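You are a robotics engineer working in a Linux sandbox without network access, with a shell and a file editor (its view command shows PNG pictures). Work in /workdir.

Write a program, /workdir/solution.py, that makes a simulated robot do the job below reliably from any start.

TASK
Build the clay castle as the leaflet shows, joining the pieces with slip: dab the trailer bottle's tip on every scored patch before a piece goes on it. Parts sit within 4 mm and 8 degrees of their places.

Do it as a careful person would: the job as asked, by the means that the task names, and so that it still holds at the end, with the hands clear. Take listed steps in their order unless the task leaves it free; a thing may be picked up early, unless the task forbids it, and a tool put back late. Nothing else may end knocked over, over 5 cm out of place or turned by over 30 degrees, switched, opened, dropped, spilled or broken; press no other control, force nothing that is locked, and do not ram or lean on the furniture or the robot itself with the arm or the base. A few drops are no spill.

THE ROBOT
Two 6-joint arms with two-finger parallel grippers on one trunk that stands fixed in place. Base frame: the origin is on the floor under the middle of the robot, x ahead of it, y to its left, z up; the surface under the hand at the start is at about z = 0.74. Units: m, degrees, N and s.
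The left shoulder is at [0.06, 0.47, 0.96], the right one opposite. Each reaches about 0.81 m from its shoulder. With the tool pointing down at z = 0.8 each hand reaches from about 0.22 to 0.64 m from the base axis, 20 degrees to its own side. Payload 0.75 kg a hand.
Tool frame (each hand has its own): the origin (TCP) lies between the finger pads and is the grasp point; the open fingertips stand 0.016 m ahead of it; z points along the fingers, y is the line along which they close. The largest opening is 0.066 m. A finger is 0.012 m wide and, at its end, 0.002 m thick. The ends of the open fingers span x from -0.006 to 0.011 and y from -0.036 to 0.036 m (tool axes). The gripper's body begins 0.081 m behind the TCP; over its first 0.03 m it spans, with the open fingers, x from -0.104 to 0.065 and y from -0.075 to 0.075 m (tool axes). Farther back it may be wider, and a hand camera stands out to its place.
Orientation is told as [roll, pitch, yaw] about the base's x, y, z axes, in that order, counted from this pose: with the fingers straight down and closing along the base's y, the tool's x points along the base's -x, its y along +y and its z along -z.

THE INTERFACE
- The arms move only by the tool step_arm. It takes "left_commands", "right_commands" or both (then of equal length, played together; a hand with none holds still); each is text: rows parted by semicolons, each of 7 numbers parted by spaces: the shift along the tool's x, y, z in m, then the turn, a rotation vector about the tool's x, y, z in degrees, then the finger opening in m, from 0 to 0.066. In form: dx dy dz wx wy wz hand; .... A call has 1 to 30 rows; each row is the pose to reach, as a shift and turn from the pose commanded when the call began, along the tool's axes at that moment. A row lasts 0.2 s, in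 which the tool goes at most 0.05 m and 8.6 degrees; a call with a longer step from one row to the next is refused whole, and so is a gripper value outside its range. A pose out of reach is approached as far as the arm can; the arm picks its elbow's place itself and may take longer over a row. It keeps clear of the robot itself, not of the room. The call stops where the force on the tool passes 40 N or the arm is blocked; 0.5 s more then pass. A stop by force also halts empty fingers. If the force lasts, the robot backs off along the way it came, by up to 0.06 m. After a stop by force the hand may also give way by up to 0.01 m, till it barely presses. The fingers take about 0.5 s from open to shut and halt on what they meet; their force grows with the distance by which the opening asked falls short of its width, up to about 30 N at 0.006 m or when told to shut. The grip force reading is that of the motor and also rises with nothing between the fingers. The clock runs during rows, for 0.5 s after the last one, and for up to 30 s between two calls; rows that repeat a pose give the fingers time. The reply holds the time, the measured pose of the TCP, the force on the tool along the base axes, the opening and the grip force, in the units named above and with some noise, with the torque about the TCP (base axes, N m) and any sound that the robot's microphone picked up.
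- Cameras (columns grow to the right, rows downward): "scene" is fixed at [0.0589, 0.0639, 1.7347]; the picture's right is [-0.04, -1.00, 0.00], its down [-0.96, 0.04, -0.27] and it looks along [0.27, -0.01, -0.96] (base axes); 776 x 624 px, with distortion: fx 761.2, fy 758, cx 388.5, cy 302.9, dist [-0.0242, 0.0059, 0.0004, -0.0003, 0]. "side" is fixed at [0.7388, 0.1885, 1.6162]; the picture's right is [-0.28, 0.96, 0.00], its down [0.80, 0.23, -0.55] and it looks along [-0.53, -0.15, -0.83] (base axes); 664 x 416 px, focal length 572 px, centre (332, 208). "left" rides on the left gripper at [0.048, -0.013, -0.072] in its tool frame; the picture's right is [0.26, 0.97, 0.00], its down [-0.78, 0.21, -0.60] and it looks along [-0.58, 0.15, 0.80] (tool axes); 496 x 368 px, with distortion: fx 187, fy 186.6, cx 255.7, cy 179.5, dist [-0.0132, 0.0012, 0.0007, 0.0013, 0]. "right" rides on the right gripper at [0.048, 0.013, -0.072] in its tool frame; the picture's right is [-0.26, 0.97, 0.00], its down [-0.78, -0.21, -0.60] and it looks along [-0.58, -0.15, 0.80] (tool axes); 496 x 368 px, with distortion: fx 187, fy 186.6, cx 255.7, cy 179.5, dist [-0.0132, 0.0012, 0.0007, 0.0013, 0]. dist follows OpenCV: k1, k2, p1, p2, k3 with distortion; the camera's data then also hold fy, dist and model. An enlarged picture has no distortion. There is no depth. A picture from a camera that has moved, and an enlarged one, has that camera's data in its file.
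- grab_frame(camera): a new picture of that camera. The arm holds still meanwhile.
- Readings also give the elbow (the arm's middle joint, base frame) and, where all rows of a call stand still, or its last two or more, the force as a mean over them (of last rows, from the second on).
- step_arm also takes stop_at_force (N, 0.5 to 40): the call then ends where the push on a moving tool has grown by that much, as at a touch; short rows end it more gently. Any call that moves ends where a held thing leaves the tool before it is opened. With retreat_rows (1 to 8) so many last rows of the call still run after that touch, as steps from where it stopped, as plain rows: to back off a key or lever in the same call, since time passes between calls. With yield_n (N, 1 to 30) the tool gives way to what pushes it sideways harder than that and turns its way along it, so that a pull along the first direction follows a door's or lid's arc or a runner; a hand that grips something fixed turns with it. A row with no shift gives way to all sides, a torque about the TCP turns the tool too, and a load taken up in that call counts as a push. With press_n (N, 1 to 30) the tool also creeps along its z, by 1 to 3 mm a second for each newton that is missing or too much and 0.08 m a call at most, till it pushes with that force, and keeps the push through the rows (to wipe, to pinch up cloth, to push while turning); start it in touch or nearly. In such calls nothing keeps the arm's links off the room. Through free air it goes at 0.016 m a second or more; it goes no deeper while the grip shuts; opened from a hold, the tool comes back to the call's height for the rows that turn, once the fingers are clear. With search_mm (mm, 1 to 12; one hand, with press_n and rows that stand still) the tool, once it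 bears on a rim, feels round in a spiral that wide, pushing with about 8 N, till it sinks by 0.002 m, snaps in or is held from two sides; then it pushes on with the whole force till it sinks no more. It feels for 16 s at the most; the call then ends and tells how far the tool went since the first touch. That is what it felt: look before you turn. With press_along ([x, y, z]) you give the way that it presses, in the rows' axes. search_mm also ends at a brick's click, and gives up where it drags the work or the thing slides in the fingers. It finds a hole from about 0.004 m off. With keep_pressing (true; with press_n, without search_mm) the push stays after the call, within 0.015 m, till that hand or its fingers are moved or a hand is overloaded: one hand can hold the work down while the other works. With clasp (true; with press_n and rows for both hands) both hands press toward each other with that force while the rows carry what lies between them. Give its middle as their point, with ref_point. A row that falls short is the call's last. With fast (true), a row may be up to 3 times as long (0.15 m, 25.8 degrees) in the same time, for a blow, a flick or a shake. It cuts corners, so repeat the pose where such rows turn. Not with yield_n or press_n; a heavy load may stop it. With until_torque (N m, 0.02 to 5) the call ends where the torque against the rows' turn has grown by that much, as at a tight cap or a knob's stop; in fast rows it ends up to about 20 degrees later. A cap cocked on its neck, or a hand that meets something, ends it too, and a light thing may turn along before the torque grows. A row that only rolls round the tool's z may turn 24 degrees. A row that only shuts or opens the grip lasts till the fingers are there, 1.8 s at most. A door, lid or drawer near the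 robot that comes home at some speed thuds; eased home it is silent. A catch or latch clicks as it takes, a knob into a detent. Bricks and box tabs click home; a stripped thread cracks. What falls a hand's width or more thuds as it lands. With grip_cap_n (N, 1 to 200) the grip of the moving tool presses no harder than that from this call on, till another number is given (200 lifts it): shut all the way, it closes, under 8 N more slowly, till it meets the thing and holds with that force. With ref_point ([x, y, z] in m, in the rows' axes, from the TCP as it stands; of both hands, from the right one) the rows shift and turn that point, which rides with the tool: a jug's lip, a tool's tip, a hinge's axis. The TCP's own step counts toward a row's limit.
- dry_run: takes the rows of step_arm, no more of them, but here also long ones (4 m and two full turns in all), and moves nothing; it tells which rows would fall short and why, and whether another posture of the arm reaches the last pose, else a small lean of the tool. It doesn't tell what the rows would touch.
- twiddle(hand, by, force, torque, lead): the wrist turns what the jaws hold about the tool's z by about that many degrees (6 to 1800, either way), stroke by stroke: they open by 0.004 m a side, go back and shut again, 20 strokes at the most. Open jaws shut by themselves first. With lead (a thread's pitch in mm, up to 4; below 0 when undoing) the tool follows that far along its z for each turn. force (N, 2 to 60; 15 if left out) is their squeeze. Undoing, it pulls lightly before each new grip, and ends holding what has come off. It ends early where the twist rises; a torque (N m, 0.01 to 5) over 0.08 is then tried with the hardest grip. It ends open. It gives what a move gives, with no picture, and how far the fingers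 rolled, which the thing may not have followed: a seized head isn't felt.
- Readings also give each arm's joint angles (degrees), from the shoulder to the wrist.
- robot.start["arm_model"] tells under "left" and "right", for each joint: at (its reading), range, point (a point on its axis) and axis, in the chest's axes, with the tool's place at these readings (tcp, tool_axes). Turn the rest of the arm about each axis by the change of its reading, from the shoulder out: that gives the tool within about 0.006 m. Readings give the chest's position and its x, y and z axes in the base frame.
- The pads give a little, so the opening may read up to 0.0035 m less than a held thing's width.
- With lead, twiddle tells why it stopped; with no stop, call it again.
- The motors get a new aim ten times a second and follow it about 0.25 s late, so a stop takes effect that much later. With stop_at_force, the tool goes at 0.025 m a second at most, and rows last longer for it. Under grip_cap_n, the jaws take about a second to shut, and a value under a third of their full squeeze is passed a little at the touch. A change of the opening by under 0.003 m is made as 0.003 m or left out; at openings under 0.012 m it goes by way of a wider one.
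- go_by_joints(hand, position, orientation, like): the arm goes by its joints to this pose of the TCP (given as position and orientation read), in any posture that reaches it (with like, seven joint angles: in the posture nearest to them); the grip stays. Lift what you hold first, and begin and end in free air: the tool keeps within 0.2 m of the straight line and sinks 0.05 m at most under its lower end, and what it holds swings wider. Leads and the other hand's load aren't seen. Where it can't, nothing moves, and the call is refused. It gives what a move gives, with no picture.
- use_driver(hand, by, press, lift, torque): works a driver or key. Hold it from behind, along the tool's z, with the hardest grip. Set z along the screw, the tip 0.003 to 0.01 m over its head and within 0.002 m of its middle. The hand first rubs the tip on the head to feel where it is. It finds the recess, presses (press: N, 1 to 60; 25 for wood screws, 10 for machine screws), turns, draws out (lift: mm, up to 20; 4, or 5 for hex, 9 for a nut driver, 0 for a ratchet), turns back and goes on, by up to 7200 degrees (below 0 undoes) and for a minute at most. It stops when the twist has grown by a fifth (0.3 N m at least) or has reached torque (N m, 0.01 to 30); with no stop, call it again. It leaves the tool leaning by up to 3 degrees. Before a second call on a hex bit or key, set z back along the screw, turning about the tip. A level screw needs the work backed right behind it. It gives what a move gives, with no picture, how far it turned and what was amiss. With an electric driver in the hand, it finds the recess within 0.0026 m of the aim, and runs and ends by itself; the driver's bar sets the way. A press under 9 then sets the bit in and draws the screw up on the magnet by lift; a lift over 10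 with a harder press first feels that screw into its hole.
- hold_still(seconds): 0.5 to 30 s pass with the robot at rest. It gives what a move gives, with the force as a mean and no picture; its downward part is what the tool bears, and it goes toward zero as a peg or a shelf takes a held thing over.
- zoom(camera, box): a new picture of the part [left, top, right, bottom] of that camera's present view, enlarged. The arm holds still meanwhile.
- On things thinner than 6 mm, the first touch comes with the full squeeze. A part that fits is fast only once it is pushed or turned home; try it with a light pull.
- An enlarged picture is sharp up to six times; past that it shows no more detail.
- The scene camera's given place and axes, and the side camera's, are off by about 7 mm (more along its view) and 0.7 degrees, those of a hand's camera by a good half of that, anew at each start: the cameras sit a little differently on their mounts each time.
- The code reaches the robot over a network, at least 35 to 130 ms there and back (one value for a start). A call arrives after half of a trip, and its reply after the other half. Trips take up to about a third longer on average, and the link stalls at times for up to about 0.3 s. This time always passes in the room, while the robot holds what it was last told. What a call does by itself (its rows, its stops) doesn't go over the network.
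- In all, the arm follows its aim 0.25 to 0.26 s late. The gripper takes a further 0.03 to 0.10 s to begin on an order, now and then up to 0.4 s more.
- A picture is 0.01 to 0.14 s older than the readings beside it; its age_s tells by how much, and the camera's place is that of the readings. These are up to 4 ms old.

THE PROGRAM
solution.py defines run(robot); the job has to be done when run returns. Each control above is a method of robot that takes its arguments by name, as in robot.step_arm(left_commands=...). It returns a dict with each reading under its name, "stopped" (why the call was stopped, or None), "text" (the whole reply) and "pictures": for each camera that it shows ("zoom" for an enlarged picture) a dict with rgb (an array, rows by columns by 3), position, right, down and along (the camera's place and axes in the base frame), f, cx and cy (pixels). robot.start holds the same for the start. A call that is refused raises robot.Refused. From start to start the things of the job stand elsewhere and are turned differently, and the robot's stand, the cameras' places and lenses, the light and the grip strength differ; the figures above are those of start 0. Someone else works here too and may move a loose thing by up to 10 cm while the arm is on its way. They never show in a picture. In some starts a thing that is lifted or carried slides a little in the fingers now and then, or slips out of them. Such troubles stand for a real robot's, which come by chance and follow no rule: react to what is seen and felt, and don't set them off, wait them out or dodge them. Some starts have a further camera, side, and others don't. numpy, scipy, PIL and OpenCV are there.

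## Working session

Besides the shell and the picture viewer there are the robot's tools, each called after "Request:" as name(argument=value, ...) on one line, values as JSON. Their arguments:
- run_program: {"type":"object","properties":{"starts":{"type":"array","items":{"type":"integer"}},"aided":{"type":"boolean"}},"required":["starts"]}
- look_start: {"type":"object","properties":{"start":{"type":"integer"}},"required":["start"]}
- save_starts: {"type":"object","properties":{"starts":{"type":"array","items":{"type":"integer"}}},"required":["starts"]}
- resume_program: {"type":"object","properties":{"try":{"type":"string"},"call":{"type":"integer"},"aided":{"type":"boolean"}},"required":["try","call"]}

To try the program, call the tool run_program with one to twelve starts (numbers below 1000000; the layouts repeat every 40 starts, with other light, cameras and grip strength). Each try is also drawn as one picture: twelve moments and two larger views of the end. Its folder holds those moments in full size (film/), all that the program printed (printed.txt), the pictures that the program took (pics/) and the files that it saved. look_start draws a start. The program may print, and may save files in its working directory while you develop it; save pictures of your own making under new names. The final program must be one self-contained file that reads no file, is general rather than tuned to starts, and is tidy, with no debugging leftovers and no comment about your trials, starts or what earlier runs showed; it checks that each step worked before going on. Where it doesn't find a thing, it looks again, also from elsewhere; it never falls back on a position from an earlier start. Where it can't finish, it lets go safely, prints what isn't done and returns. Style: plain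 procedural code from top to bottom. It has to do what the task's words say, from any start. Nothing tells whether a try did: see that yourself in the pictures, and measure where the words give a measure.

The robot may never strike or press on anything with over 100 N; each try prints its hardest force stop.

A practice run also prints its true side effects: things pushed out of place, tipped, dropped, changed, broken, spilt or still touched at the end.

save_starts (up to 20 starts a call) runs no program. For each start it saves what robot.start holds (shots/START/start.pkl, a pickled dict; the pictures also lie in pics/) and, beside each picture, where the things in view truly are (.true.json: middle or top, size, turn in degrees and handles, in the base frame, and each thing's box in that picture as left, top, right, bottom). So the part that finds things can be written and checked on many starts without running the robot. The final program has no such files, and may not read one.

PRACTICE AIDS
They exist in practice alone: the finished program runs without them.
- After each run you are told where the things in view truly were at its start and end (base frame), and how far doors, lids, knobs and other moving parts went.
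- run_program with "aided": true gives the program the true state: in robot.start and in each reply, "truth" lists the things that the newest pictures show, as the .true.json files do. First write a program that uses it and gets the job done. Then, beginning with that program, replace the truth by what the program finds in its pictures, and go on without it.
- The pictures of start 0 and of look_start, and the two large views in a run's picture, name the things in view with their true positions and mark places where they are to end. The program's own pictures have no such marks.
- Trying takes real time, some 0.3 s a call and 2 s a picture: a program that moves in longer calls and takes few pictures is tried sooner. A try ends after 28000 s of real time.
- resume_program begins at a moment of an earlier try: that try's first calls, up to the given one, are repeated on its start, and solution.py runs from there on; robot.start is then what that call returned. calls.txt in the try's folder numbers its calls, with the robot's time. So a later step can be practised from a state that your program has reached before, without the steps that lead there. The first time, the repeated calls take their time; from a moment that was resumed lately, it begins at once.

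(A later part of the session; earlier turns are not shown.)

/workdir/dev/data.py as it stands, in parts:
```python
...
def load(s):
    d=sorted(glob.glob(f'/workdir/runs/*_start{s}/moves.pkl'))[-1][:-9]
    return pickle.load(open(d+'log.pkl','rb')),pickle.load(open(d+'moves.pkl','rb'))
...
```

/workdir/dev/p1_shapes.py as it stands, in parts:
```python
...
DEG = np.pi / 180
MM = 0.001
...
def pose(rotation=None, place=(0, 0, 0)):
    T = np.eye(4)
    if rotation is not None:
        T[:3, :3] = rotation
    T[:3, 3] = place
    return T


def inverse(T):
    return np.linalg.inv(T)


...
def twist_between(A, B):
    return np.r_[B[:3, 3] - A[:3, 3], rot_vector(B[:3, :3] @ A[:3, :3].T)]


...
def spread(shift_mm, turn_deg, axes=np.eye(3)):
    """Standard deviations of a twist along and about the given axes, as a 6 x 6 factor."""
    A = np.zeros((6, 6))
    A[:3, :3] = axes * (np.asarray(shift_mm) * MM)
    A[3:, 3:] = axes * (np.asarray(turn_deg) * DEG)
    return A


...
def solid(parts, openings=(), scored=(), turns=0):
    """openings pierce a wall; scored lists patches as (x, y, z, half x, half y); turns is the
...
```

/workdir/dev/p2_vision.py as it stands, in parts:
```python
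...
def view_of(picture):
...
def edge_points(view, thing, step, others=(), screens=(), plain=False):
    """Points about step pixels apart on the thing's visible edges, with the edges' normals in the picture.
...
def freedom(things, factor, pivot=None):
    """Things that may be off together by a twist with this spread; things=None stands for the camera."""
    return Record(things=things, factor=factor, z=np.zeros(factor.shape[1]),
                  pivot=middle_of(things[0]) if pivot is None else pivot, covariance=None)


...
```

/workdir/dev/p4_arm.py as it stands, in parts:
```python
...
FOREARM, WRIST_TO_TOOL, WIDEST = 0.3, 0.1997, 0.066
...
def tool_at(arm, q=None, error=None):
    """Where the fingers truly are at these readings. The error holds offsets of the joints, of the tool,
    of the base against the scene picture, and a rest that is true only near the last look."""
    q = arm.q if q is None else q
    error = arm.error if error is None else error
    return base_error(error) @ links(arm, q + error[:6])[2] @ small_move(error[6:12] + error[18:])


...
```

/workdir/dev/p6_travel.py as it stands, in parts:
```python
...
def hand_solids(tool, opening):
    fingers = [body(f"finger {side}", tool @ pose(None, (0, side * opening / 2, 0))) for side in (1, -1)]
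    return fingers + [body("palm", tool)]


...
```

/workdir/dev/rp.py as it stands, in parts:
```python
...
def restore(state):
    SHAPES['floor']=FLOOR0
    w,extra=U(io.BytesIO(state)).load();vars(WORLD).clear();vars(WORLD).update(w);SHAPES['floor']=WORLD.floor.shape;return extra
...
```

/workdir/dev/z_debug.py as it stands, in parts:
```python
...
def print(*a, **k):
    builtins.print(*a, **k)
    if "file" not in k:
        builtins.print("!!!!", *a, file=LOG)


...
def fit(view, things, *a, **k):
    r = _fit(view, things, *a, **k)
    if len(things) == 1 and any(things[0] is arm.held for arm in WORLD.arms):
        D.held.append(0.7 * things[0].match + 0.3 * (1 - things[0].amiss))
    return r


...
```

View /tmp/a.png

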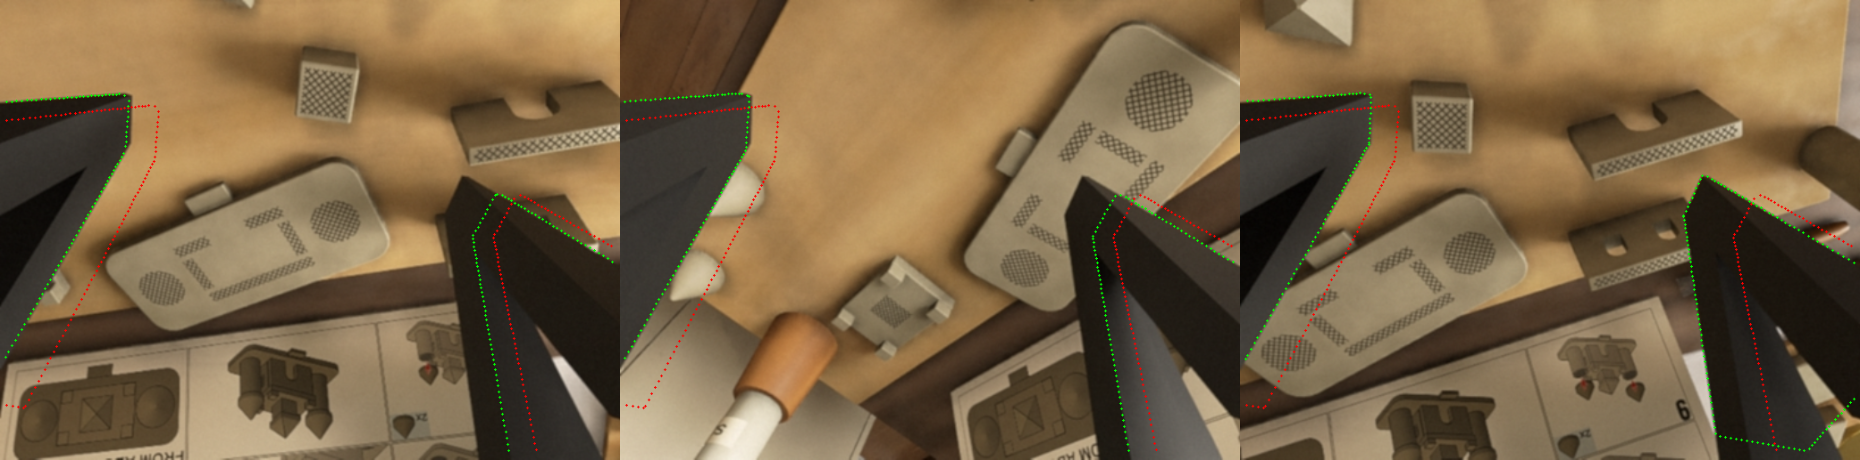

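```bash
cd /workdir/dev; sed -n 1,110p p7_look.py; cat /tmp/f.py
```

```text
# ---------------------------------------------------------------- looking with a hand camera

def corners_of(*things):
    return np.vstack([apply(t.T, t.shape.corners) for t in things])


def hand_view(arm, points, least=0.5):
    """An enlarged picture of the hand's camera that holds these points, and at least that share of its field."""
    lens, tool = arm.lens, tool_at(arm)
    lens.T = tool @ arm.mount
    pixels = project(lens, points)
    low, high = np.clip([pixels.min(0) - 18, pixels.max(0) + 18], 0, lens.size)
    size = (lens.size * np.clip(((high - low) / lens.size).max(), least, 0.9)).astype(int)
    corner = np.clip((low + high - size) / 2, 0, lens.size - size).astype(int)
    reply = WORLD.robot.zoom(camera=arm.name, box=[int(n) for n in (*corner, *(corner + size))])
    view = view_of(reply["pictures"]["zoom"])
    view.T = lens.T
    view.riders = hand_solids(tool, arm.opening + MM * (arm.held is not None))[:2]
    return view


def find_fingers(arm, enough):
    """Measure how the camera sits against the open fingers. Both their outlines must match well enough."""
    set_fingers(arm, WIDEST)
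    tool = tool_at(arm)
    view = hand_view(arm, apply(tool, np.array([[0, -0.043, 0], [0, 0.043, 0]])), 0.4)
    fingers, view.riders, given, best = view.riders, [], view.T, enough
    for finger in fingers:
        finger.shape = solid(finger.shape.parts[:1])
        finger.shape.sharp[:] = False
    for depth in 3 * (0, -5, 5, -10, 10, -15, 15):
        view.T = given @ pose(None, (0, 0, depth * MM))
        fit(view, fingers, [freedom(None, spread(3.5, 0.35), view.T[:3, 3].copy())], step=3)
        match = min(finger.match for finger in fingers)
        if match > best:
            best, arm.mount = match, inverse(tool) @ view.T
    return best > enough


def colours_of(view, thing, others):
    """The picture's colours at points of a thing that the others do not hide."""
    points = apply(thing.T, inner_points(thing.shape, 80))
    pixels = project(view, points[~hidden(view.T[:3, 3], points, without(others, thing), 2 * MM)]).astype(int)
    pixels = pixels[((pixels >= 0) & (pixels < view.size)).all(1)]
    return channels(view)[pixels[:, 1], pixels[:, 0]]


def best_fit(view, things, focus, freedoms_for, tries, clay=None, **options):
    """Fit, try by try, till all agrees well. A try is a width of the freedoms and, if any, another pose for the
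    first focus to start from. With clay, that focus must have this colour. Gives the best quality and freedoms."""
    movers = [view] + view.riders + things
    start, best = [t.T for t in movers], (-1.0,)
    for width, rival in tries:
        for thing, T in zip(movers, start):
            thing.T = T
        if rival is not None:
            focus[0].T = rival
        freedoms = freedoms_for(width)
        overall = fit(view, things, freedoms, **options)
        quality = min([overall + 0.15] + [min(t.match * min(t.seen / 25, 1), t.firm + 0.3) for t in focus])
        quality -= 0.02 * width
        if clay is not None:
            tints = clay_tint(colours_of(view, focus[0], view.riders), clay)
            quality *= min(tints.sum() / (0.7 * len(tints) + 1), 1)
        if quality > best[0]:
            best = (quality, freedoms, [t.T for t in movers], [(t.seen, t.match, t.firm) for t in things])
        if quality > (0.68 if rival is None else 0.85):
            break
    for thing, T in zip(movers, best[2]):
        thing.T = T
    for thing, marks in zip(things, best[3]):
        thing.seen, thing.match, thing.firm = marks
    return best[:2]


def fit_held(arm, view):
    """Measure how the held thing sits in the fingers; it may have slid down or, after a jolt, swung about the pads.
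    Where other things cover much of it, the last measure counts for more than this picture."""
    held, tool = arm.held, tool_at(arm)
    held.T, pads = tool @ arm.grip, apply(tool, PADS)
    free, shown = (len(edge_points(view, held, 3, [held], view.riders + screens)[0]) for screens in ([], present()))
    if shown < min(0.6 * free, 120):
        view.riders.append(held)
        return
    covered = shown < 0.85 * free
    start, best, shift = tool @ (arm.grip if covered else arm.first_grip), (0.35, None), 0.6 if covered else 1.5
    # Each try: the swing and drop that it starts from, how far it may have shifted, swung and sunk from there, and
    # what speaks against it. A wall shows only edge on, so that wrong poses fit it more easily.
    odds, (lean, turn) = (0.15, (0.35, 0.8)) if "wall" in held.kind else (0.06, (1.0, 1.2))
    odds += 0.06 * covered
    spare = (apply(start, held.shape.corners)[:, 2].max() - pads[2]) / MM
    tries = [(0, 0, shift, 1.7 * shift, shift, 0), (0, 0, shift, 1.7 * shift, 6, 0.8 * odds)]
    tries += [(0, drop, 2.5, 4, 4, odds + 0.03) for drop in np.arange(12, spare + 3, 8)]
    tries += [(swung, 0, 2, 4, 3, odds + 0.1 * (not arm.jolted)) for swung in (0, 9, -9, 18, -18, 27, -27, 36, -36)]
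    for count, (swung, drop, shift, swing, sink, odds) in enumerate(tries):
        held.T = twisted(start, np.r_[-drop * MM * UP, swung * DEG * tool[:3, 1]], pads)
        factor = np.c_[spread([shift, 0.5, shift], [lean, swing, turn], tool[:3, :3]), np.r_[sink * MM * UP, 0, 0, 0]]
        fit(view, [held], [freedom([held], factor, pads)], present(), step=3)
        quality = 0.7 * held.match * min(held.seen / min(0.6 * shown, 50), 1) + 0.3 * (1 - held.amiss) - odds
        if quality > best[0]:
            best = (quality, held.T)
        if best[0] > (0.45 if count and not arm.jolted else 0.7):
            break
    if best[1] is None:
        raise Trouble(f"the {held.kind} is not seen in the fingers")
    held.T, arm.jolted = best[1], held is WORLD.bottle
    arm.grip = inverse(tool) @ held.T
    distance, angle = miss_of(arm.grip, arm.first_grip)
exec(open('/workdir/dev/rp.py').read())
d='/workdir/runs/082_start7049'
state,meta,png,truth=pickle.load(open(d+'/L002.pkl','rb'));arm=restore(state)[0]
v=view_of(dict(meta,rgb=np.zeros((2,2,3),np.uint8)));nominal=inverse(tool_at(arm))@v.T
print('found-nominal',twist_between(nominal,arm.mount)/([MM]*3+[DEG]*3))
js=sorted(glob.glob(d+'/pics/*_zoom.json'))
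ims=[]
for f in js[7:10]:
    m=json.load(open(f));rgb=cv2.imread(f[:-4]+'png')[...,::-1].copy()
    v=view_of(dict(m,rgb=rgb));fingers=hand_solids(np.eye(4),WIDEST)[:2]
    for g in fingers: g.shape=solid(g.shape.parts[:1]);g.shape.sharp[:]=False
    res=[]
    for depth in 2*(0,-5,5,-10,10,-15,15,20,25):
        v.T=nominal@pose(None,(0,0,depth*MM))
        fit(v,fingers,[freedom(None,spread(3.5,0.35),v.T[:3,3].copy())],step=3)
        res.append((min(g.match for g in fingers),depth,[round(g.match,2) for g in fingers],v.T))
    res.sort(key=lambda r:-r[0]);print(f[-14:])
    for r in res[:4]: print('  ',r[1:3],twist_between(nominal,r[3])/([MM]*3+[DEG]*3))
    im=cv2.resize(rgb[...,::-1],None,fx=1.4,fy=1.4)
    for T,c in((nominal,(0,0,255)),(res[0][3],(0,255,0))):
        v.T=T
        for g in fingers:
            for p in edge_points(v,g,4)[1]: cv2.circle(im,tuple((p*1.4).astype(int)),1,c,-1)
    ims.append(cv2.resize(im,(620,460)))
cv2.imwrite('/tmp/a.png',np.hstack(ims))
```

```bash
cd /workdir/dev; cat fingertest.py; grep -n "fingers_found\|find_fingers\|\.looks\|mount" p*.py | head -60; ls ../runs/082_start7049 ../runs/082_start7049/pics | head -60
```

```text
exec(open('/workdir/dev/rp.py').read())
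S=pickle.load(open('/tmp/fingerset.pkl','rb'))
def setup(r):
    v=view_of(dict(r['meta'],rgb=cv2.imread(r['pic'])[...,::-1].copy()));v.T=r['nominal']
    fingers=hand_solids(np.eye(4),WIDEST)[:2]
    for f in fingers: f.shape=solid(f.shape.parts[:1])
    return v,fingers
if __name__=='__main__':
  ims=[]
  for r in S:
    v,fingers=setup(r);res=[]
    for k in range(5):
        v.T=r['nominal']
        m=fit(v,fingers,[freedom(None,spread(3,0.35),v.T[:3,3].copy())],step=3)
        res.append((m,[f.match for f in fingers],v.T))
    tips=np.array([[0,-.033,.016],[0,.033,.016]])
    def off(A,B): return (apply(inverse(A),tips)-apply(inverse(B),tips)).mean(0)/MM
    d=[np.linalg.norm(off(x[2],r['found'])) for x in res]
    if max(d)>1.0 or min(x[0] for x in res)<0.66 or '5019' in r['run']:
        print(r['run'],r['arm'],tw(r['nominal'],r['found']),' | '.join('%.2f(%.2f %.2f) d%.1f'%(x[0],*x[1],e) for x,e in zip(res,d)))
p4_arm.py:95:                 error=np.zeros(24), doubt=np.diag(ERROR_SPREAD ** 2), last_look=None, looks=0, fingers_found=False,
p4_arm.py:102:    arm.mount = inverse(tool) @ arm.lens.T
p7_look.py:12:    lens.T = tool @ arm.mount
p7_look.py:24:def find_fingers(arm, enough):
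p7_look.py:38:            best, arm.mount = match, inverse(tool) @ view.T
p7_look.py:154:    tries = [(1.5, T) for T in rivals] + [(width, None) for width in (widths if arm.looks > 1 else 8 * [1])]
p7_look.py:161:        arm.looks = min(arm.looks, 2)
p7_look.py:178:    arm.looks += 1
p7_look.py:184:    arm.lens.T = tool @ arm.mount
p7_look.py:196:    sight = arm.mount[:3, :3] @ rot_x((20 if len(marks) else 12) * DEG) @ UP
p7_look.py:198:    tools[:, :3, :3], tools[:, :3, 3] = turns, point - turns @ (arm.mount[:3, 3] + distance * sight)
p7_look.py:204:        eye = apply(tools[i], arm.mount[:3, 3])
p7_look.py:205:        if gap(with_load(arm, tools[i]), things) < (22 if arm.looks else 29) * MM or hidden(
p7_look.py:221:        if arm.looks >= 3:
p7_look.py:226:        go_view(arm, point, 0.25 if arm.looks else 0.3, wanted)
p7_look.py:227:        arm.fingers_found = arm.fingers_found or find_fingers(arm, 0.9 - 0.05 * attempt)
p7_look.py:229:            if arm.fingers_found:
pa_build.py:373:        side = 1 if apply(inverse(floor.T) @ tool_at(arm), arm.mount[:3, 3])[1] > 0 else -1
pa_build.py:490:    arm.lens.T = arm.mount
pa_build.py:513:        unseen = hidden(apply(tools[i, 0], arm.mount[:3, 3]), spots + 3 * MM * UP, things, 1 * MM)
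pa_build.py:720:        if arm.looks < 3:
../runs/082_start7049:
L002.jpg
L002.pkl
L003.jpg
L003.pkl
L004.jpg
L004.pkl
L005.jpg
L005.pkl
L006.jpg
L006.pkl
L007.jpg
L007.pkl
L008.jpg
L008.pkl
L009.jpg
L009.pkl
L010.jpg
L010.pkl
L011.jpg
L011.pkl
L012.jpg
L012.pkl
L013.jpg
L013.pkl
L014.jpg
L014.pkl
L015.jpg
L015.pkl
L016.jpg
L016.pkl
L017.jpg
L017.pkl
L018.jpg
L018.pkl
L019.jpg
L019.pkl
L020.jpg
L020.pkl
L021.jpg
L021.pkl
L022.jpg
L022.pkl
L023.jpg
L023.pkl
L024.jpg
L024.pkl
L025.jpg
L025.pkl
L026.jpg
L026.pkl
L027.jpg
L027.pkl
L028.jpg
L028.pkl
L029.jpg
L029.pkl
L030.jpg
L030.pkl
L031.jpg
```

```bash
cd /workdir/dev; sed -n 140,245p p7_look.py; grep -n "did not get around" -B42 -A12 pa_build.py | sed -n 1,120p
```

```text
    if arm.held is not None:
        fit_held(arm, view)
    camera, S = view.T, J @ arm.doubt @ J.T
    things = view.things = [t for t in present() + [WORLD.board]
                            if among(t, focus) or len(edge_points(view, t, 8, plain=True)[0]) > 5]
    before = [t.T for t in things]
    if not focus and sum(len(edge_points(view, t, 4, things, view.riders)[0]) for t in things) < 100:
        return view

    def freedoms_for(width):
        return [freedom(None, np.linalg.cholesky(S), tool[:3, 3])] + [
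            freedom([t], loose_spread(t, width if among(t, focus) else 0.35 if t is WORLD.floor else 0.8))
            for t in things]

    tries = [(1.5, T) for T in rivals] + [(width, None) for width in (widths if arm.looks > 1 else 8 * [1])]
    doubtful = focus and not focus[0].sure
    quality, freedoms = best_fit(view, things, focus, freedoms_for, tries, arm.clay if doubtful else None,
                                 screens=[PLATFORM, WORLD.leaflet])
    if quality < (0.5 if doubtful else 0.42):
        for thing, T in zip(things, before):
            thing.T = T
        arm.looks = min(arm.looks, 2)
        raise Trouble(f"the {focus[0].kind if focus else 'table'} is not where the {arm.name} hand expected it")
    if arm.clay is None and among(WORLD.floor, things) and WORLD.floor.seen * WORLD.floor.match > 40:
        colours = colours_of(view, WORLD.floor, things + view.riders)
        arm.clay = np.median(colours, 0) if len(colours) > 8 else None
    for thing, T in zip(things, before):
        fitted, kept = thing.T, among(thing, focus)
        if len(thing.variants) > 1 and thing.match > 0.6 and (kept or thing.flat and not thing.known):
            weigh(view, thing, things + view.riders)
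        if not kept and thing is not WORLD.floor:
            thing.T = T @ inverse(fitted) @ thing.T
        thing.missed = thing.seen > 60 and thing.match < 0.2
    tell_long_walls_apart()
    gain = arm.doubt @ J.T @ np.linalg.inv(S)
    for _ in range(3):
        arm.error = arm.error + gain @ twist_between(tool_at(arm), view.T @ inverse(camera) @ tool)
    arm.doubt = arm.doubt - gain @ (S - freedoms[0].covariance) @ gain.T
    arm.looks += 1
    return view


def unseen_from(arm, tool, points, things):
    """How many of these points the camera would not show from this pose of the tool."""
    arm.lens.T = tool @ arm.mount
    eye, pixels = arm.lens.T[:3, 3], project(arm.lens, points)
    unseen = hidden(eye, points, with_load(arm, tool), 6 * MM) | hidden(eye, points + 2 * MM * UP, things)
    return (unseen | ((pixels < 25) | (pixels > arm.lens.size - 25)).any(1)).sum()


def go_view(arm, point, distance, wanted, marks=np.zeros((0, 3))):
    """Bring the camera that far from a point, as nearly in the wanted direction from it as is comfortable,
    and with the marks in view."""
    leans = [np.eye(3)] + [rot_about(np.array([np.cos(a), np.sin(a), 0]) * tilt * DEG)
                           for tilt in (15, 30, 45) for a in np.arange(8) * np.pi / 4]
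    turns = np.array([lean @ rot_z(yaw * DEG) @ TOOL_DOWN for lean in leans for yaw in range(0, 360, 20)])
    sight = arm.mount[:3, :3] @ rot_x((20 if len(marks) else 12) * DEG) @ UP
    tools = np.tile(np.eye(4), (len(turns), 1, 1))
    tools[:, :3, :3], tools[:, :3, 3] = turns, point - turns @ (arm.mount[:3, 3] + distance * sight)
    cost = discomfort(arm, tools) + 5 * (1 + turns @ sight @ wanted / np.linalg.norm(wanted))
    cost += 0.3 * np.nan_to_num(np.abs(joints_for(arm, tools) - arm.q).max(1))
    things = present() + WORLD.fixtures

    def hindrance(i):
        eye = apply(tools[i], arm.mount[:3, 3])
        if gap(with_load(arm, tools[i]), things) < (22 if arm.looks else 29) * MM or hidden(
                eye, np.array([point + 0.04 * (eye - point) / distance]), without(things, TABLE)).any():
            return np.inf
        return 0.7 * unseen_from(arm, tools[i], marks, things)

    best, total = cheapest(cost, hindrance)
    if total == np.inf:
        raise Trouble(f"the {arm.name} hand finds no place to look from")
    goal = joints_for(arm, tools[best])
    drive(arm, way_to(arm, goal) + [(goal, 3), (goal, 1)])


def use_arm(arm):
    """Clear the other arm away; on first use, learn this one's errors from a few looks at the board."""
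    park(without(WORLD.arms, arm)[0])
    for attempt in range(9):
        if arm.looks >= 3:
            return
        point = apply(WORLD.board.T, [arm.side * (0.1, 0.0, 0.17)[attempt % 3], 0, 0.03])
        wanted = np.array([(-0.5, 0.0, 1), (-0.1, -0.8 * arm.side, 1), (-0.3, 0.4 * arm.side, 1)][attempt % 3])
        arm.asked = WIDEST
        go_view(arm, point, 0.25 if arm.looks else 0.3, wanted)
        arm.fingers_found = arm.fingers_found or find_fingers(arm, 0.9 - 0.05 * attempt)
        try:
            if arm.fingers_found:
                look(arm, [], point[None], 0.8)
        except Trouble:
            continue
    raise Trouble(f"the {arm.name} hand does not recognise the table")
17-    square = closing * (np.abs(closing) == np.abs(closing).max() if piece.shape.turns else np.array([1, 1, 0]))
18-    square /= np.linalg.norm(square)
19-    slide = square * (square @ (piece.shape.middle - pads))
20-    return inverse(twisted(seen, np.r_[slide, rot_vector(rot_between(closing, square))], pads))
21-
22-
23-def close_on(arm, piece, width):
24-    set_fingers(arm, 0)
25-    if not -5 * MM < arm.opening - width < 3 * MM:
26-        set_fingers(arm, max(width, arm.opening) + 14 * MM)
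27-        piece.lost = True
28-        raise Trouble(f"the fingers did not close on the {piece.kind}")
29-    arm.held, arm.width, arm.jolted = piece, width, not piece.flat
30-    arm.grip = arm.first_grip = closed_grip(piece, tool_at(arm))
31-
32-
33-def pick(piece, carry, measured=False):
34-    """Look at the piece from just above, come down around it, close and lift."""
35-    arm, grasp = carry.arm, carry.grasp
36-    for thing in present():
37-        if thing.missed:
38-            if among(thing, WORLD.pieces):
39-                refute(thing)
40-            raise Trouble(f"the {thing.kind} seems to have moved")
41-    use_arm(arm)
42-    arm.asked = roomy_opening(piece.T @ grasp, carry.span, without(present(), piece) + [WORLD.leaflet, PLATFORM])
43-    way = way_out(piece.T @ grasp)
44-    above = min(clearing_height(piece, piece.T @ grasp), 0.06) * way
45-    variant = piece.variants[:1]
46-    arm.failed_grasps.append(piece.T @ grasp)  # It is struck off again once the fingers are there.
47-    for _ in range(3):
48-        approach(arm, shifted(piece.T @ grasp, above))
49-        look(arm, [] if measured else [piece], corners_of(piece))
50-        if variant and variant[0] is not piece.variants[0]:
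51-            raise Trouble(f"the {piece.kind} lies another way up than it seemed")
52-        distance, angle = miss_of(tool_at(arm), shifted(piece.T @ grasp, above))
53-        if distance < 4 * MM and angle < 5 * DEG:
54-            break
55-    for attempt in range(3):
56-        settle(arm, joints_for(arm, piece.T @ grasp), way=way)
57-        miss = tool_at(arm)[:3, 3] - (piece.T @ grasp)[:3, 3]
58-        if miss @ way > 7 * MM or attempt == 2 and np.linalg.norm(miss) > 4 * MM:
59:            raise Trouble(f"the fingers did not get around the {piece.kind}")
60-        if np.linalg.norm(miss - (miss @ way) * way) < 1.3 * MM and abs(miss @ way) < 1.6 * MM:
61-            break
62-    arm.failed_grasps.pop()
63-    close_on(arm, piece, carry.width)
64-    if piece is WORLD.bottle:
65-        back_off(arm, 0.085 * way)
66-        look(arm, [], held_corners(arm))  # If it has slid down, its tip is still in the stand.
67-    else:  # A piece that does not lie flat may rest on a round tool, which a brisk lift would set rolling.
68-        back_off(arm, 0.03 * way, gently=not piece.flat)
69-
70-
71-def touch_down(arm, tool, before=()):
```

```bash
cd /workdir/dev; cat > /tmp/g.py <<'E'
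exec(open('/workdir/dev/rp.py').read())
d='/workdir/runs/082_start7049'
state,meta,png,truth=pickle.load(open(d+'/L002.pkl','rb'));arm=restore(state)[0]
v=view_of(dict(meta,rgb=np.zeros((2,2,3),np.uint8)));nominal=inverse(tool_at(arm))@v.T
js=sorted(glob.glob(d+'/pics/*_zoom.json'))
f=js[9]
m=json.load(open(f));rgb=cv2.imread(f[:-4]+'png')[...,::-1].copy()
print(rgb.shape,m)
v=view_of(dict(m,rgb=rgb));fingers=hand_solids(np.eye(4),WIDEST)[:2]
for g in fingers: g.shape=solid(g.shape.parts[:1]);g.shape.sharp[:]=False
res=[]
for depth in 2*(0,-5,5,-10,10,-15,15,20,25):
    v.T=nominal@pose(None,(0,0,depth*MM))
    fit(v,fingers,[freedom(None,spread(3.5,0.35),v.T[:3,3].copy())],step=3)
    res.append((min(g.match for g in fingers),depth,[round(g.match,2) for g in fingers],v.T))
for r in res: print('  ',r[1:3],(twist_between(nominal,r[3])/([MM]*3+[DEG]*3)).round(1))
im=cv2.resize(rgb[...,::-1],None,fx=2.6,fy=2.6,interpolation=cv2.INTER_CUBIC)
for T,c in((nominal,(0,0,255)),(arm.mount,(0,255,0))):
    v.T=T
    for g in fingers:
        for p in edge_points(v,g,6)[1]: cv2.circle(im,tuple((p*2.6).astype(int)),1,c,-1)
cv2.imwrite('/tmp/a.png',im)
E
python3 /tmp/g.py
```

```text
(369, 496, 3) {'position': [0.3405, 0.1261, 1.0361], 'right': [0.0969, 0.9634, 0.25], 'down': [0.7993, -0.225, 0.5572], 'along': [0.5931, 0.1458, -0.7918], 'f': 431.7, 'cx': 267.8, 'cy': 204.6, 'age_s': 0.042}
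   (0, [np.float64(0.82), np.float64(1.0)]) [  3.5   7.  -10.   -0.2   0.    0. ]
   (-5, [np.float64(0.84), np.float64(1.0)]) [  3.5   7.  -10.1  -0.2   0.    0. ]
   (5, [np.float64(0.59), np.float64(0.97)]) [ 2.5  5.9 -7.1 -0.3 -0.1 -0.4]
   (-10, [np.float64(0.84), np.float64(0.99)]) [  3.5   7.  -10.1  -0.2   0.    0. ]
   (10, [np.float64(0.61), np.float64(0.87)]) [-0.4  4.4  0.3 -0.2 -0.2 -0.3]
   (-15, [np.float64(0.83), np.float64(0.98)]) [  3.5   7.  -10.1  -0.2   0.    0. ]
   (15, [np.float64(0.93), np.float64(0.84)]) [-3.1  7.6  9.3 -0.1 -0.  -0. ]
   (20, [np.float64(0.34), np.float64(0.83)]) [-4.2  7.5 10.6 -0.2  0.1  0.4]
   (25, [np.float64(0.36), np.float64(0.85)]) [-9.4  0.2 20.5 -0.1 -0.2 -0.1]
   (0, [np.float64(0.82), np.float64(1.0)]) [  3.5   7.1 -10.   -0.2   0.    0. ]
   (-5, [np.float64(0.84), np.float64(1.0)]) [  3.5   7.  -10.   -0.2   0.    0. ]
   (5, [np.float64(0.58), np.float64(0.99)]) [ 2.5  5.9 -7.1 -0.3 -0.1 -0.4]
   (-10, [np.float64(0.82), np.float64(1.0)]) [  3.5   7.  -10.1  -0.2   0.    0. ]
   (10, [np.float64(0.62), np.float64(0.88)]) [-0.4  4.4  0.4 -0.2 -0.2 -0.4]
   (-15, [np.float64(0.84), np.float64(0.99)]) [  3.5   7.  -10.1  -0.2   0.    0. ]
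   (15, [np.float64(0.94), np.float64(0.84)]) [-3.1  7.6  9.3 -0.1 -0.  -0. ]
   (20, [np.float64(0.55), np.float64(0.82)]) [-3.9  6.6 11.4 -0.2 -0.  -0.4]
   (25, [np.float64(0.36), np.float64(0.86)]) [-8.1  1.  17.5 -0.1 -0.2 -0. ]
```

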